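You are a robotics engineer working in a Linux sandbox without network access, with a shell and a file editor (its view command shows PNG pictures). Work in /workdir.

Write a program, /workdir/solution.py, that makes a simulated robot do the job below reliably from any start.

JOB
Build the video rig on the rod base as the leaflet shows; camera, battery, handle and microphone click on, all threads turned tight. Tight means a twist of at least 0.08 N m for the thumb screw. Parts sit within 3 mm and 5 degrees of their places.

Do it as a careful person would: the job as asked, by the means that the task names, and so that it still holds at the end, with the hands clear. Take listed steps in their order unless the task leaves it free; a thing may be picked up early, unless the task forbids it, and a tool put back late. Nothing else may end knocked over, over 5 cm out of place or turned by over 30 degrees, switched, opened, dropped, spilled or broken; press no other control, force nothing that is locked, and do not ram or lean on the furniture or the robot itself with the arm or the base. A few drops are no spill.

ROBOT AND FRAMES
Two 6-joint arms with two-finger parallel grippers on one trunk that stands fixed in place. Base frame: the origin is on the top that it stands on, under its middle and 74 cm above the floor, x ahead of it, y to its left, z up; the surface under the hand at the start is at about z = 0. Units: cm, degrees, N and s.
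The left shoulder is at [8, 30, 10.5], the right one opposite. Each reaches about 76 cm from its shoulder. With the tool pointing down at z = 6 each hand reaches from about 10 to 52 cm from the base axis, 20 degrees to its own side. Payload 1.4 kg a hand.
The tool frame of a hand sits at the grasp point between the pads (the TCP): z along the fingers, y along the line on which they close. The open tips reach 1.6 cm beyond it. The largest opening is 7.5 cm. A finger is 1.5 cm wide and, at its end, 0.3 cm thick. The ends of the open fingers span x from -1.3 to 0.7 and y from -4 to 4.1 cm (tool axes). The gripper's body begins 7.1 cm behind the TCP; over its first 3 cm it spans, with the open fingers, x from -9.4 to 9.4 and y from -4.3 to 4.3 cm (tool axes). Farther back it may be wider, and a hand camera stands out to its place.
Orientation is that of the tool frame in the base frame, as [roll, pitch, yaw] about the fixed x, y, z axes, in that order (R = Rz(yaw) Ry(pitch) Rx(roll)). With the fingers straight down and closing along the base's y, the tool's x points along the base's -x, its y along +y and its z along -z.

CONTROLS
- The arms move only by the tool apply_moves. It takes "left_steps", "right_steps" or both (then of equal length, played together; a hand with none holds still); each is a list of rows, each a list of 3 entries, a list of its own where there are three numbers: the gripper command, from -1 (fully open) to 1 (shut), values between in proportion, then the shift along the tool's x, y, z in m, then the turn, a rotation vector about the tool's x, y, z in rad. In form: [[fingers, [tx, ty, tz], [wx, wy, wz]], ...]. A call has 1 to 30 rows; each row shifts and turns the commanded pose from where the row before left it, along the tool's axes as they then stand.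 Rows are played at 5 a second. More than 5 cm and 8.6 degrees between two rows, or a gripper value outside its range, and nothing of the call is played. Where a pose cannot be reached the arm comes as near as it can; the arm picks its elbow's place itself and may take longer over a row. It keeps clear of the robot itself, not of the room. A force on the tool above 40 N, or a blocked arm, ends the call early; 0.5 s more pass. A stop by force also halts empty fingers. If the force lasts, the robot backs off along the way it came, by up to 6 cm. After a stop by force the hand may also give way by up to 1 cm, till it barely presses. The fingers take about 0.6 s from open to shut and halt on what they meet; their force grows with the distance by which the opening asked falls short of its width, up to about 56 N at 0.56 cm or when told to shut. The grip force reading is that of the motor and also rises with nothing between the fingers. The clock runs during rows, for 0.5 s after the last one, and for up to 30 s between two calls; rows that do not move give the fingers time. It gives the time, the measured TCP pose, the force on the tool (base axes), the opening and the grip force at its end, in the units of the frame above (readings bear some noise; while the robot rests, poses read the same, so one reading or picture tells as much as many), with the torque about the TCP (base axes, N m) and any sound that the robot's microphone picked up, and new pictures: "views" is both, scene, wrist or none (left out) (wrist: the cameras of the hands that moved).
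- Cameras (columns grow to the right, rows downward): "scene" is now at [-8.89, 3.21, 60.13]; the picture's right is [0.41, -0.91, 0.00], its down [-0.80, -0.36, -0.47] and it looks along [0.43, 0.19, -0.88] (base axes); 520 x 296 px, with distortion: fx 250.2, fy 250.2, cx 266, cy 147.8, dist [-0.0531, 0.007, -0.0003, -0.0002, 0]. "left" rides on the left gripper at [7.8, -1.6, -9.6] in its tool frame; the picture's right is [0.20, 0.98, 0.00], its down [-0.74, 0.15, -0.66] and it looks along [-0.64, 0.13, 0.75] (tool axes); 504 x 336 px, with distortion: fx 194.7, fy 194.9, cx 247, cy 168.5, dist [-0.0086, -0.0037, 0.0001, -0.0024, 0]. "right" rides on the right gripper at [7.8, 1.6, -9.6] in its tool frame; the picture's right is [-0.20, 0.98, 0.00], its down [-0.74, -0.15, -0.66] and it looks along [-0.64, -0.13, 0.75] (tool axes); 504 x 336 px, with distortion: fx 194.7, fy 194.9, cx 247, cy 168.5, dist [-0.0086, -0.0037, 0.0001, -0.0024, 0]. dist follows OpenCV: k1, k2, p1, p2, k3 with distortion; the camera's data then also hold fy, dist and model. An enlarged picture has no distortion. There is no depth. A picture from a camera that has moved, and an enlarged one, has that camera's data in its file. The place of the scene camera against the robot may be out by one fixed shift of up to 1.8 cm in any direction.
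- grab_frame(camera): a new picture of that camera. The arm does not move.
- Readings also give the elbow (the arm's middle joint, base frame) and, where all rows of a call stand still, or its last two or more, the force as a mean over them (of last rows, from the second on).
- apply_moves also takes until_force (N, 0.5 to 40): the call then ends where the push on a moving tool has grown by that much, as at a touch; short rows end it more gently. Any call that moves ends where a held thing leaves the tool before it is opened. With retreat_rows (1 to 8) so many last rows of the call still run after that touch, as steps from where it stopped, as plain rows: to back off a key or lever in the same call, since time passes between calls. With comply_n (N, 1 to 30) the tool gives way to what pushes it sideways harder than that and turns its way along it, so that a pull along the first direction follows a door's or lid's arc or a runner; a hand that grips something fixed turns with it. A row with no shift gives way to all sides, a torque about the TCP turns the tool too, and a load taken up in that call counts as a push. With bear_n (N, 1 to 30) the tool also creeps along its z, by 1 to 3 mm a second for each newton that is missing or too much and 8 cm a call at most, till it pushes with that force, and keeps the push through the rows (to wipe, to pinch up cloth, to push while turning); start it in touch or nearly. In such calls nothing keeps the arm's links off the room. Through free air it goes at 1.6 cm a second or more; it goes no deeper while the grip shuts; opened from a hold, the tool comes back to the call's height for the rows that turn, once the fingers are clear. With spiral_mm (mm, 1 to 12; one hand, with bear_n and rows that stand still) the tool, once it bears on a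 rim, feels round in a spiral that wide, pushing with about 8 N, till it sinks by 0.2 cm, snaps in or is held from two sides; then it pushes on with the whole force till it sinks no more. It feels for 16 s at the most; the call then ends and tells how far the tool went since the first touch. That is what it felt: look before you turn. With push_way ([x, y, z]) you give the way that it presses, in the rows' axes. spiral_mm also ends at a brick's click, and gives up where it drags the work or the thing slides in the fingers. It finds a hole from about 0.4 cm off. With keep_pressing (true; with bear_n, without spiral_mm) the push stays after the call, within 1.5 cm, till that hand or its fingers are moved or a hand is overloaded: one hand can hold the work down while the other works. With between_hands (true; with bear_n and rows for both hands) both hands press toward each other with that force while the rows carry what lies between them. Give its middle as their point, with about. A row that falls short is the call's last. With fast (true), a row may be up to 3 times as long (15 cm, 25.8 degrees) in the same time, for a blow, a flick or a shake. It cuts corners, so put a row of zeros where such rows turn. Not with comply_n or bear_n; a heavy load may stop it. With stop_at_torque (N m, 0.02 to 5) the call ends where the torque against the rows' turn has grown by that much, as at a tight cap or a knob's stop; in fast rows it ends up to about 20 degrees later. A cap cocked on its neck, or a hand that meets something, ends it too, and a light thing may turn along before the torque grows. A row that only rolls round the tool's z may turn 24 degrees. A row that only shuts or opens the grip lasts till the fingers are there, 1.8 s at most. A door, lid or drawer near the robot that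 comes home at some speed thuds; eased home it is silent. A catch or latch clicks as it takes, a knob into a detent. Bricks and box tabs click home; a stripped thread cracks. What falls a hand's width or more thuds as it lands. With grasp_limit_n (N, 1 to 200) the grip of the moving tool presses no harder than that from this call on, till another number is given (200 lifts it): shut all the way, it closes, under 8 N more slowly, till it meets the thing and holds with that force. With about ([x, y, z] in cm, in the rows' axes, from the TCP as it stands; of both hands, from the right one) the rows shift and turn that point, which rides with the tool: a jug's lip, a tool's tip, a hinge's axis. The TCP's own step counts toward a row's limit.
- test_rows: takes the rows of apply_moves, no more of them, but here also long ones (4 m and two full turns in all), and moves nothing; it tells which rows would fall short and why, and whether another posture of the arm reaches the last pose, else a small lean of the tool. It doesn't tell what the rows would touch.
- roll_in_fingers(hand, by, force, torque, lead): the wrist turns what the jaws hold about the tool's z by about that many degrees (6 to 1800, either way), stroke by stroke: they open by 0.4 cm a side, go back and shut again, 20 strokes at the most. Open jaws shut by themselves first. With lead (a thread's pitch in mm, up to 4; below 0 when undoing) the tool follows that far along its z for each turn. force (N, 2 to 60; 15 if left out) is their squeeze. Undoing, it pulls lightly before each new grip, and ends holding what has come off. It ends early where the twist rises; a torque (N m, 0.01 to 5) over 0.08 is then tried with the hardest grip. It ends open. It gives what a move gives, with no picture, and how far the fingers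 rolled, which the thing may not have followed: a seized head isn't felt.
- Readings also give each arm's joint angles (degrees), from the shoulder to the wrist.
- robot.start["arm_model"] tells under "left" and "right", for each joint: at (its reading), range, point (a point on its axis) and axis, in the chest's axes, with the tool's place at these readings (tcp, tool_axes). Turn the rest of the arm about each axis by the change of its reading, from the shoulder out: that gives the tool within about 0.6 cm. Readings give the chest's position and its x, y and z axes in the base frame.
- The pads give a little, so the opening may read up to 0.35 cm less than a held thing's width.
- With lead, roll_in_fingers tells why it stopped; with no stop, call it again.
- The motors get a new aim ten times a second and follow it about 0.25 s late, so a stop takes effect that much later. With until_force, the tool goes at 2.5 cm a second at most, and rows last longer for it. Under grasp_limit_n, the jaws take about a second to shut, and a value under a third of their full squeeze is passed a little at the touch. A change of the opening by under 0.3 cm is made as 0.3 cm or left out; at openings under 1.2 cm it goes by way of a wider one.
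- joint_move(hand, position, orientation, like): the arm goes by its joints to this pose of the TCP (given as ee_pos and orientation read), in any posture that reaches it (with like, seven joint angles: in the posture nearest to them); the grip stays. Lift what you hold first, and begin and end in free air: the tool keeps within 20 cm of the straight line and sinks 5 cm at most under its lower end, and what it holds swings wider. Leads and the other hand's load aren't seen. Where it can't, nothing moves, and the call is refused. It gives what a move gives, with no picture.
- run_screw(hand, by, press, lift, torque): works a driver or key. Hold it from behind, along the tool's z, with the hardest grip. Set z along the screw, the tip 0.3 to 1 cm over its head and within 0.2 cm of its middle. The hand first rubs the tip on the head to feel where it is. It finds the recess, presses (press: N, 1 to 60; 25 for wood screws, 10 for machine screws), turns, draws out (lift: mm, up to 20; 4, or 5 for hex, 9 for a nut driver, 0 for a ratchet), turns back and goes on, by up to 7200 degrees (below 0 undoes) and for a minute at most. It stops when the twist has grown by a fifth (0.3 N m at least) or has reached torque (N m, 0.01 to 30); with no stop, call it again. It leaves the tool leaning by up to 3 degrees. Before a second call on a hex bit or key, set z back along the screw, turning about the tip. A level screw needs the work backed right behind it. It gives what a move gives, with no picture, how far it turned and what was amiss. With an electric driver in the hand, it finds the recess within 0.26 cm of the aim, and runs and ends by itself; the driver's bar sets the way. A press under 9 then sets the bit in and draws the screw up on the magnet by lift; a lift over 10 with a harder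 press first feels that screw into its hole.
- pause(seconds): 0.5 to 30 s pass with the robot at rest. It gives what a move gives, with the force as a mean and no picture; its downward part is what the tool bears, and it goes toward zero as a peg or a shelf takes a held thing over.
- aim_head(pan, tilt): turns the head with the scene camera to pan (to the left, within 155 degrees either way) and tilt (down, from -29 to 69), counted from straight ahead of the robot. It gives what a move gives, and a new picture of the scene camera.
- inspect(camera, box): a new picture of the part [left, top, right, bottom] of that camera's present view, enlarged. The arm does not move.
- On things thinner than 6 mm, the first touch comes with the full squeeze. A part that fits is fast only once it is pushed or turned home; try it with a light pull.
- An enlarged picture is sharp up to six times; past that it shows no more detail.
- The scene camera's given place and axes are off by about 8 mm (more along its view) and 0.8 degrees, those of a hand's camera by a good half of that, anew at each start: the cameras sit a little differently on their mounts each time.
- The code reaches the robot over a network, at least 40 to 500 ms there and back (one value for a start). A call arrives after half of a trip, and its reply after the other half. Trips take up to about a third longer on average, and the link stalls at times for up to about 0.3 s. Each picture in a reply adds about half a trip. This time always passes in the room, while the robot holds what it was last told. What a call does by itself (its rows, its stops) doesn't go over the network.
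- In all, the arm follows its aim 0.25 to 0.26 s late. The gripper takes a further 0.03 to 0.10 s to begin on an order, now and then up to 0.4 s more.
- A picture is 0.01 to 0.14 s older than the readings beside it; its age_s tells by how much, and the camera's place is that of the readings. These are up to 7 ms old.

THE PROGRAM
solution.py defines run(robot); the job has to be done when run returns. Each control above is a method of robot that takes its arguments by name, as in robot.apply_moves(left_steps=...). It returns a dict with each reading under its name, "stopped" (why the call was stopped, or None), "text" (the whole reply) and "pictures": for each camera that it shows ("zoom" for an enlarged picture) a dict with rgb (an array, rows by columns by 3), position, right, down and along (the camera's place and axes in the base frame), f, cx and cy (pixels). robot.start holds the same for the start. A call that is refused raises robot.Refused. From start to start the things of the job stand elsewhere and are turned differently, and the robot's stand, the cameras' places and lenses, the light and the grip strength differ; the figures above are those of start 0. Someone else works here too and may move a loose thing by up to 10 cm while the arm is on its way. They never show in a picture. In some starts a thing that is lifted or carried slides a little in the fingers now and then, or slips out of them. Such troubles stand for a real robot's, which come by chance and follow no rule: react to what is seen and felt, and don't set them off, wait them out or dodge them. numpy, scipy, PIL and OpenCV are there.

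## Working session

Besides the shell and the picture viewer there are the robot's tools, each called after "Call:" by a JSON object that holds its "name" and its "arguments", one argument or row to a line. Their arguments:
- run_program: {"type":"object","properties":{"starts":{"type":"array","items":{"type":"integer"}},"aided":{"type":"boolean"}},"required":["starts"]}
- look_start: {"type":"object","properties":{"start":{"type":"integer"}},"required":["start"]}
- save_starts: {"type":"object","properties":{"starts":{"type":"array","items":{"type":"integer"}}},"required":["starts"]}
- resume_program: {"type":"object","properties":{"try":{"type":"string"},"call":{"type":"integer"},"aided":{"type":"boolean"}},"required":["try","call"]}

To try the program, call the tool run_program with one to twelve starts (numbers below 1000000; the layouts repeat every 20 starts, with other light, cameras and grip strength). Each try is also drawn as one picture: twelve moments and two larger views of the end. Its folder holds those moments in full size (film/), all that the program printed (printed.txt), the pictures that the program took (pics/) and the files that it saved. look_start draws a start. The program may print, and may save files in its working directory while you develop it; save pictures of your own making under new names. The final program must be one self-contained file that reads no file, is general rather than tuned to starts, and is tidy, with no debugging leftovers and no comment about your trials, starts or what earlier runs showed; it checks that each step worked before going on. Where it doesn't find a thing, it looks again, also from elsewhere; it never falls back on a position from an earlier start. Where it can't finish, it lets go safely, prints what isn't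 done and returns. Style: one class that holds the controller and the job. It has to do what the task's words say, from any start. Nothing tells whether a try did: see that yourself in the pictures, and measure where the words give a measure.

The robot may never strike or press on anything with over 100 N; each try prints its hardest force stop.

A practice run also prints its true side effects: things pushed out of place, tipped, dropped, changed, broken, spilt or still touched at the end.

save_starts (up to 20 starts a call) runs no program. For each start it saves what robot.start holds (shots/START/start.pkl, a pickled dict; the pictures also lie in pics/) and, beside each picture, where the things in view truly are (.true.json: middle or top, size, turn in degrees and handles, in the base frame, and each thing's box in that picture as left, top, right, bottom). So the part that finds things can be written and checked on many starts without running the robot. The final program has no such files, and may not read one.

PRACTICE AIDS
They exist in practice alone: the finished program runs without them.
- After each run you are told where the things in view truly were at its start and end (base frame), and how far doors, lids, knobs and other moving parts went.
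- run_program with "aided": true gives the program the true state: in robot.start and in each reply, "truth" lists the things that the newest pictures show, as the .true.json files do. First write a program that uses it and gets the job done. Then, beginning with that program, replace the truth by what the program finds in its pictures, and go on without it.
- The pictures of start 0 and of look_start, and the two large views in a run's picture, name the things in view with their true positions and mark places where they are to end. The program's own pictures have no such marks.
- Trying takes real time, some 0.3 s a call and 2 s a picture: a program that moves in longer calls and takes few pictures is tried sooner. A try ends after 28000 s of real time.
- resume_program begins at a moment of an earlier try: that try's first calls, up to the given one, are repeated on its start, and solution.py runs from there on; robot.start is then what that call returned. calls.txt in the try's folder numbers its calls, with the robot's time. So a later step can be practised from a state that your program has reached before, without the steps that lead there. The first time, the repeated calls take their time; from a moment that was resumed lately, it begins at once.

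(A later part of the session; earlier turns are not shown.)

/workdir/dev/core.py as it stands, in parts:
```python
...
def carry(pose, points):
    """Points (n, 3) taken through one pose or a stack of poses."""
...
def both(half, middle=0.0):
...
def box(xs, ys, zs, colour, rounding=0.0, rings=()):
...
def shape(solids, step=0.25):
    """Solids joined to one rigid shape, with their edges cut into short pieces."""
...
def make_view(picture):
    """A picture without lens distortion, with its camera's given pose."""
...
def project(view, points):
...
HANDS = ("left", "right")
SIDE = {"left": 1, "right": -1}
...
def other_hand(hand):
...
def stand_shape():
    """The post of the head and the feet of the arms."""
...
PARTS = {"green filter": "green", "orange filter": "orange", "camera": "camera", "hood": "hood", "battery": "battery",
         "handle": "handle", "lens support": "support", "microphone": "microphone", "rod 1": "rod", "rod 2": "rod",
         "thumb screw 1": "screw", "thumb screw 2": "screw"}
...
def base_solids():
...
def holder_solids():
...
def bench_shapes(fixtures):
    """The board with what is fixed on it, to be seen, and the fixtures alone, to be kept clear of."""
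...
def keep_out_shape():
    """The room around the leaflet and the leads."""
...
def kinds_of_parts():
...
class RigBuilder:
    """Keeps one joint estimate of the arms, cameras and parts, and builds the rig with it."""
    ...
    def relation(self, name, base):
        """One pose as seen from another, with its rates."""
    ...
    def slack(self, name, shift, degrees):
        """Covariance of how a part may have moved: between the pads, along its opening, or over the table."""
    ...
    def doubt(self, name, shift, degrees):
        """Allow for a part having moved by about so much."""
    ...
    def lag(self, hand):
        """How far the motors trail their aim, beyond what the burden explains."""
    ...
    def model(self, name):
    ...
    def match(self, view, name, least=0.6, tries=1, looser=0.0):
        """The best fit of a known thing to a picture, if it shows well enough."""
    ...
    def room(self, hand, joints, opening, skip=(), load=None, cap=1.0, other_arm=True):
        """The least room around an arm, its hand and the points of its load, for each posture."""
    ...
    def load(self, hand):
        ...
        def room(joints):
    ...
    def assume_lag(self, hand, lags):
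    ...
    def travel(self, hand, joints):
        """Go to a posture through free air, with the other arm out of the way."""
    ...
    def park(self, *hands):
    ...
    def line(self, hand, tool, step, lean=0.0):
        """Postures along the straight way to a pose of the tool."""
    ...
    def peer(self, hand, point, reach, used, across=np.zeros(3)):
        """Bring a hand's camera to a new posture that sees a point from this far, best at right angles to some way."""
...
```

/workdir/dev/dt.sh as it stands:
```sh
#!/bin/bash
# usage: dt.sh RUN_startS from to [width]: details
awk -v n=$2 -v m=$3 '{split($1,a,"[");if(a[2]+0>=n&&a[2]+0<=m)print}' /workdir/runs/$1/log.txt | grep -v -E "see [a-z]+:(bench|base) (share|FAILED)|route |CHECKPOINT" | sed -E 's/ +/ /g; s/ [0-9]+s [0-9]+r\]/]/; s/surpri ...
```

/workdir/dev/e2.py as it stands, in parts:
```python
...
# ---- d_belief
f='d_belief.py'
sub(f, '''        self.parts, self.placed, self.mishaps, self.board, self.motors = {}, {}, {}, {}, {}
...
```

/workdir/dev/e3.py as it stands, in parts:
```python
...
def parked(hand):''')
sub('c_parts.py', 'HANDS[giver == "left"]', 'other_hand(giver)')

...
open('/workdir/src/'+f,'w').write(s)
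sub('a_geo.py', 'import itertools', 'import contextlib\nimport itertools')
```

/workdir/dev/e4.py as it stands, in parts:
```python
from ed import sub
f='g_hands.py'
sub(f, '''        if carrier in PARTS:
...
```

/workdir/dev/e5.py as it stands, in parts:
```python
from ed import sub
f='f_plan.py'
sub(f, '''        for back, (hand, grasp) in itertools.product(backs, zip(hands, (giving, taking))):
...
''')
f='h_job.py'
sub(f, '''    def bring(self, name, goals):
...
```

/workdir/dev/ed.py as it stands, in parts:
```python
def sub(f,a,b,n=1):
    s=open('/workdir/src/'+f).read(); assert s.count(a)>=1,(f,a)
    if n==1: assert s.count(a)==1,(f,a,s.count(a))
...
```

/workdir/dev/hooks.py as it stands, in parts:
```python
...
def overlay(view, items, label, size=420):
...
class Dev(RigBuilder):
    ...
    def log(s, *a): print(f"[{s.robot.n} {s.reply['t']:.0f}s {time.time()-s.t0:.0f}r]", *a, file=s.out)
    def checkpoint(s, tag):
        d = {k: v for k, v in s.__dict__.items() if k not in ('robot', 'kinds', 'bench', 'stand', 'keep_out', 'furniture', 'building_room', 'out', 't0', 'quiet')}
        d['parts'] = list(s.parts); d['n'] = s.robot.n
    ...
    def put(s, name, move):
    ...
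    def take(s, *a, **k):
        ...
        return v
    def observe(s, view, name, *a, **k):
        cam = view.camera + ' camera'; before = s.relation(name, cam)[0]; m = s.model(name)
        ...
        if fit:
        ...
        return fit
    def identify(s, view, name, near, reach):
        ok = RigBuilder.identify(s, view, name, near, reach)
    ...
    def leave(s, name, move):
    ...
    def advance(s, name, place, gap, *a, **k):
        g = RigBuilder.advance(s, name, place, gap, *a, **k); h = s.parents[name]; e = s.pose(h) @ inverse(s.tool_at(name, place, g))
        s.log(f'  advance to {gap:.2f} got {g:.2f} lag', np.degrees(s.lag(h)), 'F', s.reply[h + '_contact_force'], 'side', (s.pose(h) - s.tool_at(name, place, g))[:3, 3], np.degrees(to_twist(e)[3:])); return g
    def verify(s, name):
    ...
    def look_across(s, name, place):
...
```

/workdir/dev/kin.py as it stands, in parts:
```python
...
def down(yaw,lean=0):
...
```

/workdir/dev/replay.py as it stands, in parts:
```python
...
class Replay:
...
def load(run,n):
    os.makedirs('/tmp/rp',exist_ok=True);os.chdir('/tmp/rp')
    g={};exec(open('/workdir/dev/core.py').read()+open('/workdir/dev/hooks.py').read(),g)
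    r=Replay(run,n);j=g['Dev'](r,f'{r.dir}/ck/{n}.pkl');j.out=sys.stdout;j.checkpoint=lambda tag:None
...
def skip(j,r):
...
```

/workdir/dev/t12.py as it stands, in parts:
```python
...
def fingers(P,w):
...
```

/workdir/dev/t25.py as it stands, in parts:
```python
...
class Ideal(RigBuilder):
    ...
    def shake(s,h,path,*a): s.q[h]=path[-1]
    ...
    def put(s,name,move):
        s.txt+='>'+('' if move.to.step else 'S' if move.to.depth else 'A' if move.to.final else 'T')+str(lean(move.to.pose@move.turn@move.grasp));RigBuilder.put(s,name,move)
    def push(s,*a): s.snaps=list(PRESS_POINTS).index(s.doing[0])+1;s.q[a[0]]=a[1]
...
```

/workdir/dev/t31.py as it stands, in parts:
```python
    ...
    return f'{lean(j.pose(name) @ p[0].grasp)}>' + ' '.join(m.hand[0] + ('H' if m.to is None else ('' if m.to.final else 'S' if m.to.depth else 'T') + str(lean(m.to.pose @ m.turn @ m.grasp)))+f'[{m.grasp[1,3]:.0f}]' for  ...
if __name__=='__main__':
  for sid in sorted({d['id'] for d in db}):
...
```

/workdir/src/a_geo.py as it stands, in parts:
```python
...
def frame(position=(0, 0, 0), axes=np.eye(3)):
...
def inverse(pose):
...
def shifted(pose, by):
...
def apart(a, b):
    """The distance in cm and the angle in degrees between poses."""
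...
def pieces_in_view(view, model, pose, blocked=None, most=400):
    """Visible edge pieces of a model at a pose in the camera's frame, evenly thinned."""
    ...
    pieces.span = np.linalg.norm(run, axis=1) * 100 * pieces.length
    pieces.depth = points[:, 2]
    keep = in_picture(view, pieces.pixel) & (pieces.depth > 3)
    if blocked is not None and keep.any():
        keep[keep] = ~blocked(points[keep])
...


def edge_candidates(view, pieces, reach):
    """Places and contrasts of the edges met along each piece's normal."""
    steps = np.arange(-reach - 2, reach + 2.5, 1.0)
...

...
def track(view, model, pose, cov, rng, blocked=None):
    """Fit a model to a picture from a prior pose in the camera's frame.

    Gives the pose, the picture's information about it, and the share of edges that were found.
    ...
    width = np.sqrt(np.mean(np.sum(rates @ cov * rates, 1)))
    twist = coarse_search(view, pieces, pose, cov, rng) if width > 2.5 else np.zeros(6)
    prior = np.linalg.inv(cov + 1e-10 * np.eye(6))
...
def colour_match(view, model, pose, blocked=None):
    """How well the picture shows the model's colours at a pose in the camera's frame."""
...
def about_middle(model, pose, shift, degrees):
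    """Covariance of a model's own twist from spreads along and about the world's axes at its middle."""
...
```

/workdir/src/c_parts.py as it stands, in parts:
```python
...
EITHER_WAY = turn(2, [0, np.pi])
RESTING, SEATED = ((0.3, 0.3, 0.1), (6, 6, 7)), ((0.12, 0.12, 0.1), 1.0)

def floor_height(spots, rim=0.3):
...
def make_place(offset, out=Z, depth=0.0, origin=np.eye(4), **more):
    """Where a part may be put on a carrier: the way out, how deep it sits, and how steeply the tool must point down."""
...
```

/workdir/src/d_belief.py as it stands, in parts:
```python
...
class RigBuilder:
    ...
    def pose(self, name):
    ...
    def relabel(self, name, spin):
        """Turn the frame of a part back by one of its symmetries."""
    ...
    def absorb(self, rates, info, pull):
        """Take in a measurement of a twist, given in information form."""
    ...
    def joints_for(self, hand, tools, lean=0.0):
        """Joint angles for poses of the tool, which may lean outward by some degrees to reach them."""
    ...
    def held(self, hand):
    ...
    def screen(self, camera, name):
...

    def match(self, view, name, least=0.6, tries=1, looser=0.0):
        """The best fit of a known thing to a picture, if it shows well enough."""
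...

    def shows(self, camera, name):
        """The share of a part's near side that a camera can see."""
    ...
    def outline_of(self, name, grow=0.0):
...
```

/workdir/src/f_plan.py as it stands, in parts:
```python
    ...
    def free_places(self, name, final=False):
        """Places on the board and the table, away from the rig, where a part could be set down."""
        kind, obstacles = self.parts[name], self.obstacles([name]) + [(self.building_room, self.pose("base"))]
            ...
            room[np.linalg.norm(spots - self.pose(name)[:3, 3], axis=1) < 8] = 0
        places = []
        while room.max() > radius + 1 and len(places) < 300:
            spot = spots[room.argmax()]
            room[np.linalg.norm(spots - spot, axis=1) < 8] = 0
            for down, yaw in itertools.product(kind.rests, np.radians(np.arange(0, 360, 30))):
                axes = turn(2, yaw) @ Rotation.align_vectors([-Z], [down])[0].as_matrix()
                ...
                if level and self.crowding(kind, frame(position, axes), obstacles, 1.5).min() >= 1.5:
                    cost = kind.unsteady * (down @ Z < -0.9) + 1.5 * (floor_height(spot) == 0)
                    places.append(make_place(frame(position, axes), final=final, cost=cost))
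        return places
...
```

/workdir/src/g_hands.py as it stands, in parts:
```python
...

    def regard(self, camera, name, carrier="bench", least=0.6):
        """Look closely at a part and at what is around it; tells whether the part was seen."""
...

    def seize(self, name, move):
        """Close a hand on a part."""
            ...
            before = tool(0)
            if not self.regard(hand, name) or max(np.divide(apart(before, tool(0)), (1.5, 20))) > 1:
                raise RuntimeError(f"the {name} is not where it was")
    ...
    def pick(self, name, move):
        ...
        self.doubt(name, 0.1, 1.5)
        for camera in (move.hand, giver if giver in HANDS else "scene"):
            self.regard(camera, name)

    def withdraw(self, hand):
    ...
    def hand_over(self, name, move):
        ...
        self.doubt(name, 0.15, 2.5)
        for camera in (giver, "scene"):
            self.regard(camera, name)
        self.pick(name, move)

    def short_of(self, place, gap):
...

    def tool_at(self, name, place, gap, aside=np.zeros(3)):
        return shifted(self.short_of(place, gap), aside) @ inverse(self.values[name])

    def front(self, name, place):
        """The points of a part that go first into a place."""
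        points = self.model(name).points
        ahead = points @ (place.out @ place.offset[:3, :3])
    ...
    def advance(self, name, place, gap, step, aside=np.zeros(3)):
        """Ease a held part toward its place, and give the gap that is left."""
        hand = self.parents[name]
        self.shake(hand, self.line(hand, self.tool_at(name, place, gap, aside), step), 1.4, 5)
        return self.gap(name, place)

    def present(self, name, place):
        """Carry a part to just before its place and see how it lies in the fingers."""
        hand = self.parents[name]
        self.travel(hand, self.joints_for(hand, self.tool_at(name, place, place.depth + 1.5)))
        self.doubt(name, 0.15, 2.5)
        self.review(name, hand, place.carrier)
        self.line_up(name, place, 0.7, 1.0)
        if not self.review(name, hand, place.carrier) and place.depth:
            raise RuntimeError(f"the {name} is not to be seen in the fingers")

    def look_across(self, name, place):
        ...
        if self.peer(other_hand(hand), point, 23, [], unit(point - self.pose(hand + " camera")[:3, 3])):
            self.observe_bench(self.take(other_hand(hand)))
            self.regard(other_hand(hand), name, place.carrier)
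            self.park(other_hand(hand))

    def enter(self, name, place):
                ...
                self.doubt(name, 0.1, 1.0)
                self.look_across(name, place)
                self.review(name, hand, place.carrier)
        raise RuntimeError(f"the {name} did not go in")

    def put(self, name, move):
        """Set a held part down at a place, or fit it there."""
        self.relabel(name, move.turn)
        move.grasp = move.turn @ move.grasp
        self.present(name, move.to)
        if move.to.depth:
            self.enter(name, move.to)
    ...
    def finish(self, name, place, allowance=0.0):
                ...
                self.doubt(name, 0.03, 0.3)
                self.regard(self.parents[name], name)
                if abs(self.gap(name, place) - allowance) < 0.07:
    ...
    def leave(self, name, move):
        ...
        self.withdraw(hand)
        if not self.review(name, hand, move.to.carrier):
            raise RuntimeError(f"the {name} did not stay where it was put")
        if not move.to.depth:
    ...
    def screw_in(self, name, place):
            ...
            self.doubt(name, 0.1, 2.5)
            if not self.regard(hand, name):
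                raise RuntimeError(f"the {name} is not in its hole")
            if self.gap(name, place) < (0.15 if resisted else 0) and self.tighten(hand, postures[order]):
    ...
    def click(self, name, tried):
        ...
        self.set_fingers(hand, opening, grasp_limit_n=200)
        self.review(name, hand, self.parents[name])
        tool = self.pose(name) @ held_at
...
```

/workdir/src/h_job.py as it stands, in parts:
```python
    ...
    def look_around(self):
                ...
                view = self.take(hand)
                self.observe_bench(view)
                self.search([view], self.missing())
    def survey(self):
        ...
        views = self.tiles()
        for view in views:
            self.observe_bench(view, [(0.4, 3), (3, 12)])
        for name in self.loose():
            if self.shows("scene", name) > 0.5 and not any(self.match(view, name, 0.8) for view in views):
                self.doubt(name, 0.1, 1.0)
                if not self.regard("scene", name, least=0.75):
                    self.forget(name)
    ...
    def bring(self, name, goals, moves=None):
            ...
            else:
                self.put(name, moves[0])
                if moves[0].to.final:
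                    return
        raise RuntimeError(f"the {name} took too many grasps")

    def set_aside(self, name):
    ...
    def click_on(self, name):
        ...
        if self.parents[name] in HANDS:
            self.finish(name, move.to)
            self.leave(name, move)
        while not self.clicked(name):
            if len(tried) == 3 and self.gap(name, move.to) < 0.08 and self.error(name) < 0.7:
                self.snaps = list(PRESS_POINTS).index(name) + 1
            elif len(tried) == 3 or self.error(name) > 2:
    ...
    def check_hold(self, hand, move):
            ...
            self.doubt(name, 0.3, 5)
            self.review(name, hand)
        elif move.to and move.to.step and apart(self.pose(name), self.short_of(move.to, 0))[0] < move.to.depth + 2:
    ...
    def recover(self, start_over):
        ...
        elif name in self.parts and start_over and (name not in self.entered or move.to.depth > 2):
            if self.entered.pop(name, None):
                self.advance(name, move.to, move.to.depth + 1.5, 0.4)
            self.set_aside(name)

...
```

```bash
cd /workdir/dev; cat > mkset.py <<'E'
# dataset of (picture, state after it) for vision tests
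import pickle,glob,os,re,json,sys,collections,random
from replay import Replay
items=collections.defaultdict(list)
for d in sorted(glob.glob('/workdir/runs/04[5-9]_*')+glob.glob('/workdir/runs/0[5-9]?_*')):
    if not os.path.exists(d+'/calls.pkl'): continue
    r=Replay(os.path.basename(d),0);txt=open(d+'/log.txt').read()
    trouble=[int(x) for x in re.findall(r'\[(\d+) [^\]]*\] TROUBLE',txt)]
    for n,cam,name in re.findall(r'\[(\d+) [^\]]*\]\s+see (\w+):([a-z 12]+?) (?:share|FAILED)',txt):
        n=int(n)
        if name in('bench','base','left','right') or r.by[n][1]!='inspect' or n<52 or any(-40<t-n<110 for t in trouble): continue
        m=n
        while m+1 in r.by and r.by[m+1][1] in('inspect','grab_frame'): m+=1
        if os.path.exists(f'{d}/ck/{m}.pkl'): items[name.rstrip(' 12'),cam=='scene'].append((f'{d}/ck/{m}.pkl',r.pic[n],cam,name,n))
random.seed(0);out=[]
for k,v in sorted(items.items()):
    print(k,len(v),end='; ');out+=random.sample(v,min(len(v),30 if k[0]=='rod' else 12))
pickle.dump(out,open('vset.pkl','wb'));print(len(out))
E
python3 mkset.py; cat > vt.py <<'E'
import pickle,json,sys,collections,time,core
from core import *
from PIL import Image
np.set_printoptions(suppress=True,linewidth=170,precision=2)
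KINDS=kinds_of_parts();ST,KO=stand_shape(),keep_out_shape();BE=bench_shapes(holder_solids());BASE=SimpleNamespace(model=shape(base_solids()),axis=None,faintest=.3)
def state(ck):
    j=RigBuilder.__new__(RigBuilder);d=pickle.load(open(ck,'rb'));lag=d.pop('lag',None);j.__dict__.update(d)
    j.kinds=KINDS;j.parts={n:KINDS[PARTS[n]] for n in d['parts'] if n!='base'};j.parts['base']=BASE;j.stand,j.keep_out=ST,KO;j.bench,j.furniture=BE
    j.building_room=shape([box(both(7),(-12,27),(0,20),"white")],5)
    j.lenses={k:dict(v,rgb=np.zeros(v['rgb'],np.uint8)) for k,v in j.lenses.items()}
    if lag is not None:
        j.aims=dict(j.motors)
        for h in HANDS: j.assume_lag(h,lag[h])
    return j
def picture(j,f,cam):
    d=json.load(open(f[:-4]+'.json'));d['rgb']=np.array(Image.open(f).convert('RGB'));d.setdefault('f',d.get('fx'))
    v=make_view(d);v.camera,v.board=cam,j.board[cam];return v
def bench(kinds=None):
    res=collections.defaultdict(list)
    for ck,f,cam,name,n in pickle.load(open('/workdir/dev/vset.pkl','rb')):
        if kinds and PARTS[name] not in kinds: continue
        j=state(ck)
        if name not in j.parts: continue
        v=picture(j,f,cam);j.doubt(name,.15,2.5);m=j.model(name);seen=j.relation(name,cam+' camera')[0]
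        def off(fit): 
            return np.abs(np.sum((project(v,carry(seen,fit.pieces.at))-project(v,carry(fit.pose,fit.pieces.at)))*fit.pieces.normal,1)*fit.pieces.depth/v.f).mean()
        fit=j.match(v,name,.3,1)
        if fit is None: res[PARTS[name],cam=='scene'].append((np.nan,)*4);continue
        other=j.match(v,name,.3,2,j.slack(name,1.2,15))
        gain=(other.support-fit.support-15-.05*abs(fit.support)) if other and off(other)>.05 else -99
        res[PARTS[name],cam=='scene'].append((fit.share,off(fit),fit.surprise,gain>0))
    for k,r in res.items():
        r=np.array(r,float);ok=~np.isnan(r[:,0]);print(f'{k[0][:7]:7s} {"sc" if k[1] else "ha"} n{len(r)} fail{(~ok).sum()} share {np.nanmean(r[:,0]):.2f} min {np.nanmin(r[:,0]):.2f} off {np.nanmean(r[:,1])*100:.1f} max {np.nanmax(r[:,1])*100:.1f} sur {np.nanmean(r[:,2]):.1f} slips {np.nansum(r[:,3]):.0f}')
def boosted(k):
    def edge_candidates(view, pieces, reach):
        steps = np.arange(-reach - 2, reach + 2.5, 1.0)
        along = pieces.normal[:, ::-1] * [1, -1]
        profile = 0
        for aside in (-2, -1, 0, 1, 2):
            at = (pieces.pixel + aside * along)[:, None] + steps[:, None] * pieces.normal[:, None]
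            profile = profile + cv2.remap(view.image, at.astype(np.float32), None, cv2.INTER_LINEAR, borderMode=cv2.BORDER_REPLICATE) / 5
        change = profile[:, 2:] - profile[:, :-2]
        level = profile[:, 2:] + profile[:, :-2] + 50
        tint = change - level * (change.sum(2) / level.sum(2))[..., None]
        change = change + (k - 1) * tint
        slope = np.linalg.norm(change, axis=2)
        contrast = np.linalg.norm(change / level, axis=2)[:, 1:-1]
        before, here, after = slope[:, :-2], slope[:, 1:-1], slope[:, 2:]
        peak = (here > before) & (here >= after)
        place = steps[2:-2] + np.where(peak, 0.5 * (after - before) / np.maximum(2 * here - before - after, 1e-6), 0)
        return place, peak * np.clip((contrast - 0.025) / 0.15, 0, 1)
    return edge_candidates
if __name__=='__main__':
    core.edge_candidates=boosted(float(sys.argv[1]));bench(sys.argv[2:])
E
(timeout 570 python3 vt.py 1 > /tmp/a.txt 2>&1 & timeout 570 python3 vt.py 2.5 > /tmp/b.txt 2>&1; wait); paste /tmp/a.txt /tmp/b.txt | cut -c1-170
```

```text
('battery', False) 22; ('battery', True) 16; ('camera', False) 33; ('camera', True) 25; ('green filter', False) 19; ('green filter', True) 11; ('handle', False) 27; ('handle', True) 17; ('hood', False) 53; ('hood', True) 32; ('lens support', False) 28; ('lens support', True) 17; ('microphone', False) 14; ('microphone', True) 9; ('orange filter', False) 13; ('orange filter', True) 8; ('rod', False) 48; ('rod', True) 30; ('thumb screw', False) 149; ('thumb screw', True) 53; 268
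battery ha n12 fail0 share 1.00 min 0.90 off 1.1 max 3.2 sur 0.3 slips 0	battery ha n12 fail0 share 1.02 min 0.91 off 1.2 max 2.9 sur 0.4 slips 0
battery sc n12 fail0 share 1.03 min 0.98 off 1.7 max 3.8 sur 0.4 slips 0	battery sc n12 fail0 share 1.04 min 1.01 off 1.6 max 3.6 sur 0.5 slips 0
camera  ha n12 fail0 share 0.97 min 0.90 off 1.1 max 2.0 sur 0.2 slips 0	camera  ha n12 fail0 share 0.98 min 0.90 off 1.1 max 1.9 sur 0.2 slips 0
camera  sc n12 fail0 share 1.00 min 0.92 off 2.6 max 18.4 sur 0.8 slips 0	camera  sc n12 fail0 share 1.01 min 0.94 off 2.6 max 18.3 sur 0.8 slips 0
green   ha n12 fail0 share 0.94 min 0.88 off 0.7 max 2.5 sur 0.6 slips 0	green   ha n12 fail0 share 0.96 min 0.90 off 0.8 max 3.7 sur 0.7 slips 0
green   sc n11 fail1 share 0.95 min 0.88 off 1.2 max 3.6 sur 0.8 slips 0	green   sc n11 fail1 share 0.96 min 0.89 off 1.3 max 3.5 sur 0.7 slips 0
handle  ha n12 fail0 share 0.98 min 0.91 off 0.9 max 1.7 sur 0.1 slips 0	handle  ha n12 fail0 share 0.99 min 0.92 off 1.0 max 1.8 sur 0.1 slips 0
handle  sc n12 fail0 share 1.00 min 0.97 off 1.9 max 4.1 sur 0.6 slips 0	handle  sc n12 fail0 share 1.01 min 0.98 off 1.9 max 4.3 sur 0.7 slips 0
hood    ha n12 fail0 share 0.95 min 0.89 off 3.1 max 10.1 sur 2.6 slips 0	hood    ha n12 fail0 share 0.96 min 0.91 off 3.1 max 10.2 sur 2.6 slips 0
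hood    sc n12 fail0 share 0.94 min 0.89 off 1.9 max 4.3 sur 0.9 slips 0	hood    sc n12 fail0 share 0.95 min 0.90 off 2.0 max 4.1 sur 1.0 slips 0
support ha n12 fail0 share 0.97 min 0.95 off 0.8 max 1.9 sur 0.3 slips 1	support ha n12 fail0 share 0.98 min 0.97 off 0.9 max 2.1 sur 0.4 slips 0
support sc n12 fail2 share 0.99 min 0.95 off 1.8 max 3.8 sur 2.0 slips 0	support sc n12 fail2 share 0.99 min 0.96 off 1.5 max 4.2 sur 1.4 slips 0
microph ha n12 fail0 share 0.92 min 0.84 off 2.5 max 21.5 sur 0.9 slips 0	microph ha n12 fail0 share 0.93 min 0.86 off 3.0 max 21.5 sur 1.1 slips 0
microph sc n9 fail0 share 0.93 min 0.86 off 1.1 max 2.3 sur 1.0 slips 0	microph sc n9 fail0 share 0.93 min 0.87 off 1.2 max 2.2 sur 1.0 slips 0
orange  ha n12 fail0 share 0.94 min 0.89 off 1.4 max 4.5 sur 1.6 slips 0	orange  ha n12 fail0 share 0.95 min 0.90 off 1.6 max 4.2 sur 1.8 slips 0
orange  sc n8 fail0 share 0.96 min 0.94 off 1.6 max 2.9 sur 0.9 slips 0	orange  sc n8 fail0 share 0.95 min 0.89 off 1.7 max 2.8 sur 1.0 slips 0
rod     ha n30 fail1 share 0.81 min 0.69 off 1.1 max 4.5 sur 0.8 slips 0	rod     ha n30 fail1 share 0.85 min 0.72 off 1.3 max 4.6 sur 1.1 slips 0
rod     sc n30 fail0 share 0.93 min 0.75 off 1.4 max 10.6 sur 0.9 slips 0	rod     sc n30 fail0 share 0.94 min 0.76 off 1.5 max 9.1 sur 1.0 slips 0
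screw   ha n12 fail0 share 0.98 min 0.89 off 0.4 max 1.2 sur 0.2 slips 0	screw   ha n12 fail0 share 0.98 min 0.92 off 0.6 max 1.4 sur 0.2 slips 0
screw   sc n12 fail5 share 0.99 min 0.95 off 1.0 max 1.7 sur 0.4 slips 0	screw   sc n12 fail5 share 0.99 min 0.93 off 1.0 max 1.3 sur 0.3 slips 0
```

```bash
cd /workdir; dev/dt.sh 046_start5 306 366 165 | grep -v "play left 1 " | head -50; python3 dev/ov.py 046_start5 325 330 331 345 346 358 359
```

```text
[306] see scene:rod 2 share 1.01 n 110 sur 1.0 moved 0.11cm 0.1deg colour 0.59
[306] PLAN rod 1 3.4s 6>l7:2.3
[306] PLAN rod 2 4.3s 7>l7:2.0
[306] PICK rod 2 left w 1.5 grasp [0. -1.66 1.19] [0. 0.13 -0.99]
[310] see left:rod 2 share 0.78 n 149 sur 2.2 moved 0.14cm 0.2deg colour 0.79
[312] see left:rod 2 share 0.82 n 131 sur 1.1 moved 0.04cm 0.2deg colour 0.79
[317] settle in 4 [-0.01 0.03 0.02] 0.04
[321] see left:rod 2 FAILED n 100
[322] see scene:rod 2 share 1.00 n 98 sur 2.4 moved 0.14cm 3.1deg colour 0.60
[322] PLAN rod 2 3.6s 6>l5:0.1
[322] PUT rod 2 left far rod [3. 10.41 2.99 -0. 0. -0.]
[325] see left:rod 2 share 0.91 n 30 sur 5.2 moved 0.65cm 2.7deg colour 0.71
[326] see scene:rod 2 share 0.90 n 116 sur 4.3 moved 0.49cm 4.4deg colour 0.67
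[328] settle in 2 [-0. -0.05 -0.07] 0.09
[330] see left:rod 2 share 0.68 n 99 sur 3.0 moved 0.04cm 0.4deg colour 0.75
[331] see scene:rod 2 share 1.00 n 99 sur 0.9 moved 0.03cm 0.1deg colour 0.68
[332] settle in 1 [0.04 0.09 0.02] 0.11
[333] advance to 4.85 got 5.11 lag [-0.12 0.05 -0.11 0.16 0.52 -0.02] F [-0.3, 1.0, -1.9] side [0.03 -0.01 -0.01] [0.5 -0.15 0.22]
[334] advance to 3.81 got 4.00 lag [-0.12 0.09 -0.17 0.2 0.29 -0.02] F [-0.7, -0.1, -0.6] side [0.02 -0.01 -0.02] [0.26 -0.16 0.21]
[335] advance to 2.70 got 2.86 lag [-0.02 0.13 -0.14 0.15 0.46 -0.04] F [0.5, -0.2, -1.5] side [0.02 -0.01 0.01] [0.42 -0.21 0.02]
[336] advance to 1.56 got 1.70 lag [0.06 0.01 -0.03 -0.03 0.62 0.17] F [-1.1, 0.6, -2.1] side [-0.01 -0.01 0.01] [0.61 -0.07 0.07]
[337] advance to 0.40 got 0.61 lag [0.05 0.1 -0.2 0.14 0.77 0.19] F [0.1, 0.4, -0.8] side [-0. -0.02 -0.01] [0.73 -0.22 0.13]
[338] advance to 0.00 got 0.64 lag [-0.26 0.03 -0.18 -0.16 1.35 -0.16] F [0.3, 1.9, -1.1] side [-0. -0.03 -0.] [1.37 -0.11 0.28]
[341] see left:rod 2 share 0.80 n 20 sur 10.3 moved 6.68cm 81.6deg colour 0.68
[342] see scene:rod 2 FAILED n 16
[342] TROUBLE out of the left arm's reach ['fit', 'fit', 'fetch', 'bring', 'put', 'put', 'finish', 'deepen', 'advance', 'advance', 'line']
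[342] RECOVER False
[345] see left:rod 2 share 0.87 n 23 sur 0.6 moved 0.21cm 3.3deg colour 0.73
[346] see scene:rod 2 FAILED n 13
[347] TROUBLE out of the left arm's reach ['fit', 'fit', 'adjust', 'finish', 'deepen', 'advance', 'advance', 'line']
[347] RECOVER True
[350] see left:rod 2 share 0.93 n 28 sur 0.5 moved 0.37cm 2.7deg colour 0.69
[351] see scene:rod 2 FAILED n 12
[354] play left 27 {} lag [0. 0. 0. 0. 0. 0.] F [1.2, -2.2, 5.6] w 1.38 ['stopped in row 18 (left hand): the force on the tool passed its limit at 43 N (the readings
[354] TROUBLE IN RECOVER a move was stopped: stopped in row 18 (left hand): the force on the tool passed its limit at 43 N (the readings are from after the stop); th
[354] RECOVER False
[357] see left:rod 2 share 0.78 n 23 sur 1.2 moved 0.10cm 4.3deg colour 0.67
[358] see scene:rod 2 FAILED n 5
[361] PLAN rod 2 2.7s FAIL
[361] PLAN rod 2 2.0s FAIL
[361] TROUBLE no way to move the rod 2 ['fit', 'fit', 'fetch', 'set_aside', 'bring']
[361] RECOVER True
[364] see left:rod 2 share 0.75 n 20 sur 4.3 moved 0.87cm 4.9deg colour 0.62
[365] see scene:rod 2 FAILED n 0
[366] PLAN rod 2 2.9s FAIL
[366] TROUBLE IN RECOVER no way to move the rod 2
[366] RECOVER False
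6 pictures
```

View /tmp/ov.png

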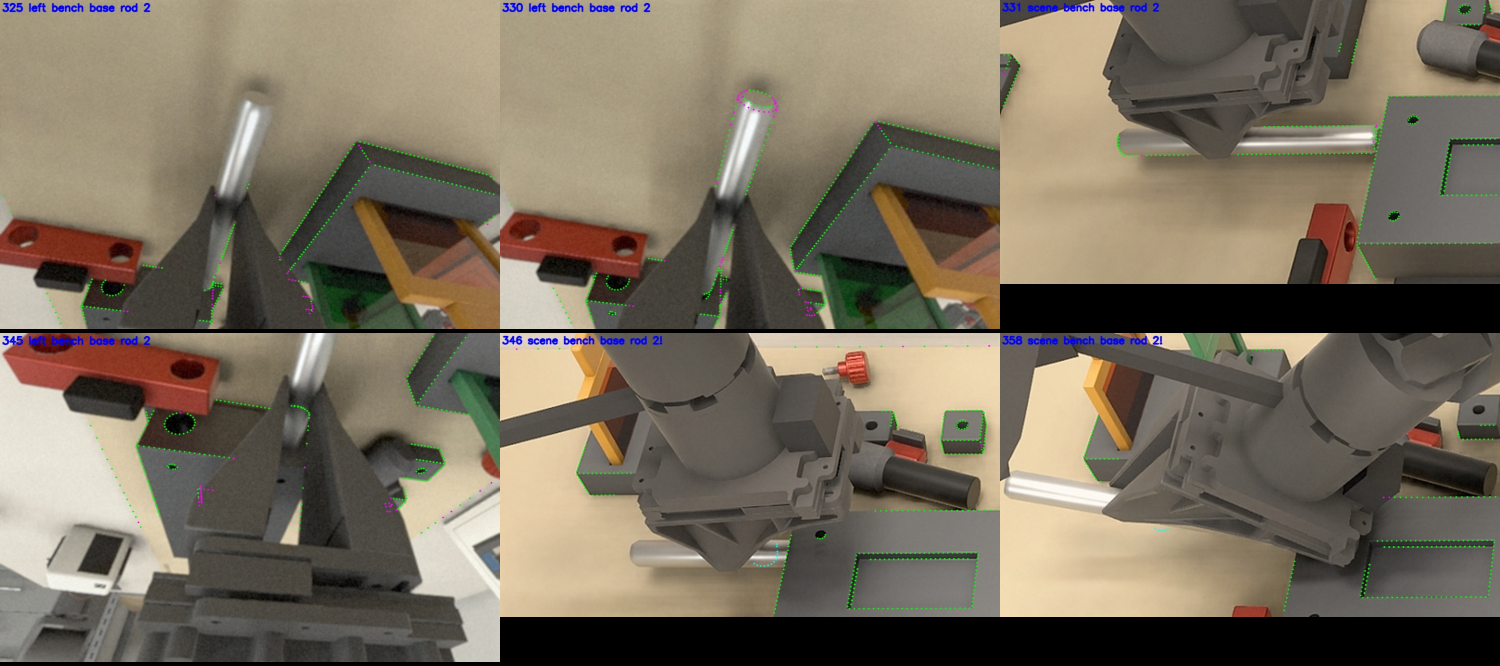

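```bash
cd /workdir/dev; cat > e6.py <<'E'
from ed import sub
f='a_geo.py'
sub(f, '''    pieces.depth = points[:, 2]
''', '''    pieces.depth = points[:, 2]
    pieces.shiny = pieces.rim & np.array([part.colour == "steel" for part in model.solids])[pieces.owner]
''')
sub(f, '''    """Places and contrasts of the edges met along each piece's normal."""''',
 '''    """Places and contrasts of the edges met along each piece's normal; on steel, a highlight's rim counts little."""''')
sub(f, '''    change = profile[:, 2:] - profile[:, :-2]
    slope = np.linalg.norm(change, axis=2)
    contrast = np.linalg.norm(change / (profile[:, 2:] + profile[:, :-2] + 50), axis=2)[:, 1:-1]
''', '''    change, level = profile[:, 2:] - profile[:, :-2], profile[:, 2:] + profile[:, :-2] + 50
    light = level * change.sum(2, keepdims=True) / level.sum(2, keepdims=True)
    change = np.where(pieces.shiny[:, None, None], 4 * (change - light) + np.maximum(light, 0.25 * light), change)
    slope = np.linalg.norm(change, axis=2)
    contrast = np.linalg.norm(change / level, axis=2)[:, 1:-1]
''')
sub(f, '''    """Fit a model to a picture from a prior pose in the camera's frame.
''', '''    """Fit a model to a picture from a prior pose in the camera's frame, with random draws around it if rng is given.
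''')
sub(f, 'if width > 2.5 else np.zeros(6)', 'if rng and width > 2.5 else np.zeros(6)')
f='d_belief.py'
s=open('/workdir/src/'+f).read()
a=s.index('    def match(self'); b=s.index('    def shows(self')
s=s[:a]+'''    def match(self, view, name, least=0.6, tries=1):
        """The best fit of a known thing to a picture, if it shows well enough."""
        seen, rates = self.relation(name, view.camera + " camera")
        model, blocked = self.model(name), self.screen(view.camera, name)
        cov = rates @ self.cov @ rates.T + about_middle(model, seen, 0.05, 0.3)
        fits = [track(view, model, seen, cov, rng, blocked) for rng in [None] * (name in PARTS) + [self.rng] * tries]
        fit = max((fit for fit in fits if fit), key=lambda fit: fit.support - fit.surprise, default=None)
        if fit is None or fit.count < 20 or fit.share < least or fit.surprise > 24:
            return None
        if name in self.parts:
            fit.colour = colour_match(view, model, fit.pose, blocked)
            if fit.colour < self.parts[name].faintest * least:
                return None
        return fit

    def observe(self, view, name, least=0.6, tries=1):
        """Take in where a picture shows a known thing."""
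        fit = self.match(view, name, least, tries)
        if fit is not None:
            model, (seen, rates) = self.model(name), self.relation(name, view.camera + " camera")
            misfit = about_middle(model, seen, 0.02, 0.1)
            if name in PARTS:
                along_ray = (model.middle - inverse(seen)[:3, 3]) * 0.035 / model.radius
                misfit[:3, :3] += np.outer(along_ray, along_ray)
            soften = np.linalg.inv(np.eye(6) + fit.info @ misfit)
            self.absorb(rates, soften @ fit.info, soften @ (fit.info @ fit.twist + fit.pull))
        return fit

    def follow(self, views, name, slips, least=0.6):
        """Take in where pictures show a part; together they decide whether it has slipped by some cm and degrees."""
        values, cov, outcomes = self.values, self.cov, []
        showing = [self.shows(view.camera, name) > 0.2 for view in views]
        for (shift, degrees), first in [((0, 0), 0), *itertools.product(slips, range(len(views)))]:
            self.values, self.cov = dict(values), cov.copy()
            self.doubt(name, shift, degrees)
            fits = [self.observe(views[first], name, 0.78 if shift else least, 2 if shift else 1)]
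            if fits[0] or not shift:
                fits += [self.observe(view, name, least) for view in views if view is not views[first]]
                score = sum(fit.support * fit.colour - fit.surprise for fit in fits if fit)
                outcomes.append((0.95 * score - 12 - degrees / 2 if shift else score, any(fits), self.values, self.cov))
            if not shift and any(fits) and all(fit and fit.share > 0.9 and fit.surprise < 6 for fit in itertools.compress(fits, showing)):
                break
        _, seen, self.values, self.cov = max(outcomes, key=lambda outcome: outcome[0])
        return seen

    def observe_bench(self, views, slips=()):
        """Take in where pictures show the board and the rod base."""
        for view in views:
            self.observe(view, "bench")
        if "base" in self.parts:
            self.doubt("base", 0.02, 0.1)
            self.follow(views, "base", slips)

'''+s[b:]
open('/workdir/src/'+f,'w').write(s)

f='g_hands.py'
s=open('/workdir/src/'+f).read()
a=s.index('    def regard(self'); b=s.index('    def seize(self')
s=s[:a]+'''    def regard(self, name, *cameras, carrier=None, least=0.6):
        """Look closely at a part and at what is around it; tells whether the part was seen."""
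        views = [self.take(camera, self.outline_of(name, 2.0), 6.0 if camera == "scene" else 3.0) for camera in cameras]
        self.observe_bench(views)
        for other in {carrier, self.parents[name]} & set(PARTS) & set(self.parts):
            self.doubt(other, 0.02, 0.1)
            self.follow(views, other, SLIPS[:1])
        carried = self.parents[name] in HANDS and name not in self.entered
        return self.follow(views, name, SLIPS if carried else SLIPS[:2], least)

    def review(self, name, hand, carrier=None):
        """Look at a part and its place with a hand's camera and the head's; tells whether the part was seen."""
        self.observe_bench([self.take(hand)])
        return self.regard(name, hand, "scene", carrier=carrier)

    def confirm(self, name):
        """Look at a part with the free hands' cameras, from several sides if need be; tells whether it was seen."""
        middle, used = self.middle(name), []
        for hand in sorted(2 * HANDS, key=lambda hand: SIDE[hand] * (self.values["stand"][1, 3] - middle[1])):
            if self.held(hand) is None and self.peer(hand, middle, 23, used) and self.regard(name, hand, "scene", least=0.7):
                return True
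        self.park(*HANDS)
        return self.regard(name, "scene", least=0.75)

'''+s[b:]
open('/workdir/src/'+f,'w').write(s)
sub('c_parts.py', '''RESTING, SEATED =''', '''SLIPS = [(0.4, 6), (1.2, 15), (2, 40)]
RESTING, SEATED =''')
sub(f, 'if not self.regard(hand, name) or max(', 'if not self.regard(name, hand, *{self.parents[name]} & set(HANDS)) or max(')
sub(f, '''        for camera in (move.hand, giver if giver in HANDS else "scene"):
            self.regard(camera, name)
''', '''        self.regard(name, move.hand, giver if giver in HANDS else "scene")
''')
sub(f, '''        for camera in (giver, "scene"):
            self.regard(camera, name)
        self.pick''', '''        self.regard(name, giver, "scene")
        self.pick''')
sub(f, '''        hand = self.parents[name]
        self.shake(hand, self.line(hand, self.tool_at(name, place, gap, aside), step), 1.4, 5)
''', '''        hand = self.parents[name]
        self.shake(hand, self.line(hand, self.tool_at(name, place, gap, aside), step), 1.4, 5)
''')
sub(f, '''    def tool_at(self, name, place, gap, aside=np.zeros(3)):
        return shifted(self.short_of(place, gap), aside) @ inverse(self.values[name])
''', '''    def tool_at(self, name, place, gap, aside=np.zeros(3)):
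        """The tool's pose that sets a held part straight before its place, which is near by."""
        if apart(self.pose(name), self.short_of(place, gap))[1] > 12:
            raise RuntimeError(f"the {name} has turned in the fingers")
        return shifted(self.short_of(place, gap), aside) @ inverse(self.values[name])
''')
sub(f, '''        """Carry a part to just before its place and see how it lies in the fingers."""
        hand = self.parents[name]
        self.travel(hand, self.joints_for(hand, self.tool_at(name, place, place.depth + 1.5)))
        self.doubt(name, 0.15, 2.5)
        self.review(name, hand, place.carrier)
        self.line_up(name, place, 0.7, 1.0)
        if not self.review(name, hand, place.carrier) and place.depth:
            raise RuntimeError(f"the {name} is not to be seen in the fingers")
''', '''        """Carry a part to just before its place; tells whether it still lies in the fingers as planned."""
        hand, hold = self.parents[name], inverse(self.values[name])
        self.travel(hand, self.joints_for(hand, self.short_of(place, place.depth + 1.5) @ hold))
        self.doubt(name, 0.15, 2.5)
        self.review(name, hand, place.carrier)
        if max(np.divide(apart(hold, inverse(self.values[name])), (0.6, 6))) > 1:
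            return False
        self.line_up(name, place, 0.7, 1.0)
        if not self.review(name, hand, place.carrier) and place.depth:
            raise RuntimeError(f"the {name} is not to be seen in the fingers")
        return True
''')
sub(f, '''            self.observe_bench(self.take(other_hand(hand)))
            self.regard(other_hand(hand), name, place.carrier)
''', '''            self.observe_bench([self.take(other_hand(hand))])
            self.regard(name, other_hand(hand), hand, "scene", carrier=place.carrier)
''')
sub(f, '''                self.look_across(name, place)
                self.review(name, hand, place.carrier)
''', '''                self.look_across(name, place)
''')
sub(f, '''        """Set a held part down at a place, or fit it there."""
        self.relabel(name, move.turn)
        move.grasp = move.turn @ move.grasp
        self.present(name, move.to)
''', '''        """Set a held part down at a place, or fit it there; tells whether it got so far."""
        self.relabel(name, move.turn)
        move.grasp = move.turn @ move.grasp
        if not self.present(name, move.to):
            return False
''')
sub(f, '''        self.finish(name, move.to)
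        self.leave(name, move)

    def finish''', '''        self.finish(name, move.to)
        self.leave(name, move)
        return True

    def finish''')
sub(f, 'self.regard(self.parents[name], name)', 'self.regard(name, self.parents[name], "scene")')
sub(f, 'if not self.regard(hand, name):\n                raise RuntimeError(f"the {name} is not in its hole")', 'if not self.regard(name, hand):\n                raise RuntimeError(f"the {name} is not in its hole")')
sub(f, 'self.review(name, hand, self.parents[name])', 'self.review(name, hand)', 0)
sub(f, 'if not self.review(name, hand, move.to.carrier):\n            raise RuntimeError(f"the {name} did not stay where', 'if not self.review(name, hand):\n            raise RuntimeError(f"the {name} did not stay where')
f='h_job.py'
sub(f, 'self.observe_bench(view)', 'self.observe_bench([view])')
sub(f, '''        for view in views:
            self.observe_bench(view, [(0.4, 3), (3, 12)])
''', '''        self.observe_bench(views, [(0.4, 3), (3, 12)])
''')
sub(f, 'self.regard("scene", name, least=0.75)', 'self.regard(name, "scene", least=0.75)')
sub(f, '''            else:
                self.put(name, moves[0])
                if moves[0].to.final:
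                    return
''', '''            elif self.put(name, moves[0]) and moves[0].to.final:
                return
''')
sub(f, '''            if self.entered.pop(name, None):
                self.advance(name, move.to, move.to.depth + 1.5, 0.4)
''', '''            if self.entered.pop(name, None):
                self.shake(move.hand, self.line(move.hand, shifted(self.pose(move.hand), move.to.way), 0.4), 1.4, 5)
''')
f='f_plan.py'
sub(f, '''        places = []
        while room.max()''', '''        rests, places = [(down, kind.unsteady * (down @ Z < -0.9)) for down in kind.rests], []
        if self.parents[name] in HANDS:
            rests.append((self.values[name][2, :3], 12.0))
        while room.max()''')
sub(f, 'for down, yaw in itertools.product(kind.rests, ', 'for (down, cost), yaw in itertools.product(rests, ')
sub(f, '''                    cost = kind.unsteady * (down @ Z < -0.9) + 1.5 * (floor_height(spot) == 0)
                    places.append(make_place(frame(position, axes), final=final, cost=cost))''',
'''                    places.append(make_place(frame(position, axes), final=final, cost=cost + 1.5 * (floor_height(spot) == 0)))''')
sub(f, '''        """Places on the board and the table, away from the rig, where a part could be set down."""''',
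'''        """Places on the board and the table, away from the rig, to set a part down; at worst the way it is held."""''')
E
python3 e6.py; python3 - <<'E'
s=open('/workdir/dev/hooks.py').read()
a=s.index("    def observe(s"); b=s.index("    def identify(s")
s=s[:a]+'''    trial = None
    def observe(s, view, name, *a, **k):
        if s.trial is not None:
            fit = RigBuilder.observe(s, view, name, *a, **k); s.trial.append((s.values, view, fit)); return fit
        before = s.relation(name, view.camera + ' camera')[0]
        fit = RigBuilder.observe(s, view, name, *a, **k); s.report(view, name, fit, before); return fit
    def follow(s, views, name, slips, *a, **k):
        before = [s.relation(name, v.camera + ' camera')[0] for v in views]; s.trial = []
        try: seen = RigBuilder.follow(s, views, name, slips, *a, **k)
        finally: trial, s.trial = s.trial, None
        for v, b in zip(views, before):
            s.report(v, name, next((f for vals, w, f in trial if vals is s.values and w is v), None), b, ' SLIP' * (trial[0][0] is not s.values))
        return seen
    def report(s, view, name, fit, before, note=''):
        after = s.relation(name, view.camera + ' camera')[0]; m = s.model(name)
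        d = np.linalg.norm(carry(after, m.middle[None]) - carry(before, m.middle[None]))
        if not hasattr(view, 'items'): view.items = []; view.n = s.robot.n; view.label = ''
        if fit:
            s.log(f'  see {view.camera}:{name} share {fit.share:.2f} n {fit.count} surprise {fit.surprise:.1f} moved {d:.2f}cm {apart(before, after)[1]:.1f}deg' + (f' colour {fit.colour:.2f}' if name in s.parts else '') + note)
            view.items.append((project(view, carry(after, fit.pieces.at)), fit.found))
        else:
            pc = pieces_in_view(view, m, after, s.screen(view.camera, name))
            s.log(f'  see {view.camera}:{name} FAILED n {len(pc.at)}' + note); view.items.append((pc.pixel, np.full(len(pc.at), -1)))
        view.label += f' {name}' + ('' if fit else '!')
        if name not in ('bench',) or 'base' not in s.parts: cv2.imwrite(f'ov/{view.n:04d}.jpg', overlay(view, view.items, view.label))
'''+s[b:]
s=s.replace("'t0', 'quiet')","'t0', 'quiet', 'trial')")
s=s.replace("e = s.pose(h) @ inverse(s.tool_at(name, place, g))","t = s.short_of(place, g) @ inverse(s.values[name]); e = s.pose(h) @ inverse(t)").replace("(s.pose(h) - s.tool_at(name, place, g))[:3, 3]","(s.pose(h) - t)[:3, 3]")
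open('/workdir/dev/hooks.py','w').write(s)
s=open('/workdir/dev/vt.py').read()
s=s.replace("other=j.match(v,name,.3,2,j.slack(name,1.2,15))","j.doubt(name,1.2,15);other=j.match(v,name,.3,2)").replace("core.edge_candidates=boosted(float(sys.argv[1]));bench(sys.argv[2:])","bench(sys.argv[1:])")
open('/workdir/dev/vt.py','w').write(s)
s=open('/workdir/dev/t25.py').read()
s=s.replace("RigBuilder.put(s,name,move)","return RigBuilder.put(s,name,move)")
open('/workdir/dev/t25.py','w').write(s)
E
python3 build.py; python3 vt.py rod screw; cat > t32.py <<'E'
from replay import *
for n,m,name in ((68,69,'rod 2'),(337,338,'rod 2')):
    j,r,g=load('046_start5',n);j.last_seen={}
    skip(j,r);j.aims['left']=j.motors['left']
    if n==337: skip(j,r) if r.by[r.n+1][1]=='apply_moves' else None
    while r.by[r.n+1][1]=='apply_moves': skip(j,r)
    j.doubt(name,.15,2.5);j.review(name,'left','base');print(g['to_twist'](j.pose(name)))
E
mkdir -p /tmp/rp; python3 t32.py | cut -c1-150
```

```text
rod     ha n30 fail1 share 0.81 min 0.67 off 3.5 max 34.9 sur 1.6 slips 0
rod     sc n30 fail0 share 0.89 min 0.70 off 1.8 max 8.0 sur 1.0 slips 0
screw   ha n12 fail0 share 0.98 min 0.89 off 0.4 max 1.5 sur 0.2 slips 0
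screw   sc n12 fail5 share 0.98 min 0.95 off 1.1 max 1.7 sur 0.4 slips 0
[70 266s 5r]   see left:bench share 0.95 n 172 surprise 1.7 moved 0.09cm 0.2deg
[70 266s 5r]   see left:base FAILED n 0
[72 266s 5r]   see left:bench share 0.97 n 163 surprise 0.3 moved 0.00cm 0.1deg
[72 266s 5r]   see scene:bench share 1.04 n 109 surprise 0.9 moved 0.01cm 0.0deg
[72 266s 6r]   see left:base FAILED n 19
[72 266s 6r]   see scene:base share 1.03 n 180 surprise 0.1 moved 0.01cm 0.0deg colour 0.87
[72 266s 7r]   see left:rod 2 share 0.85 n 94 surprise 0.4 moved 0.04cm 1.2deg colour 0.73
[72 266s 7r]   see scene:rod 2 share 0.89 n 115 surprise 7.4 moved 0.05cm 1.2deg colour 0.60
[ 2.83 17.49  3.   -0.02  0.   -0.  ]
[340 855s 5r]   see left:bench share 0.93 n 181 surprise 0.4 moved 0.01cm 0.1deg
[340 855s 5r]   see left:base share 0.88 n 119 surprise 1.2 moved 0.03cm 0.1deg colour 0.80
[342 855s 5r]   see left:bench share 0.97 n 178 surprise 0.3 moved 0.01cm 0.0deg
[342 855s 5r]   see scene:bench share 0.99 n 139 surprise 0.6 moved 0.00cm 0.0deg
[342 855s 6r]   see left:base share 0.87 n 143 surprise 0.5 moved 0.02cm 0.1deg colour 0.79
[342 855s 6r]   see scene:base share 1.02 n 192 surprise 0.3 moved 0.02cm 0.1deg colour 0.85
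[342 855s 7r]   see left:rod 2 share 0.63 n 78 surprise 0.8 moved 0.01cm 0.7deg colour 0.74
[342 855s 7r]   see scene:rod 2 share 0.95 n 43 surprise 2.2 moved 0.01cm 0.7deg colour 0.53
[ 3.03 11.07  2.97  0.01 -0.    0.  ]
```

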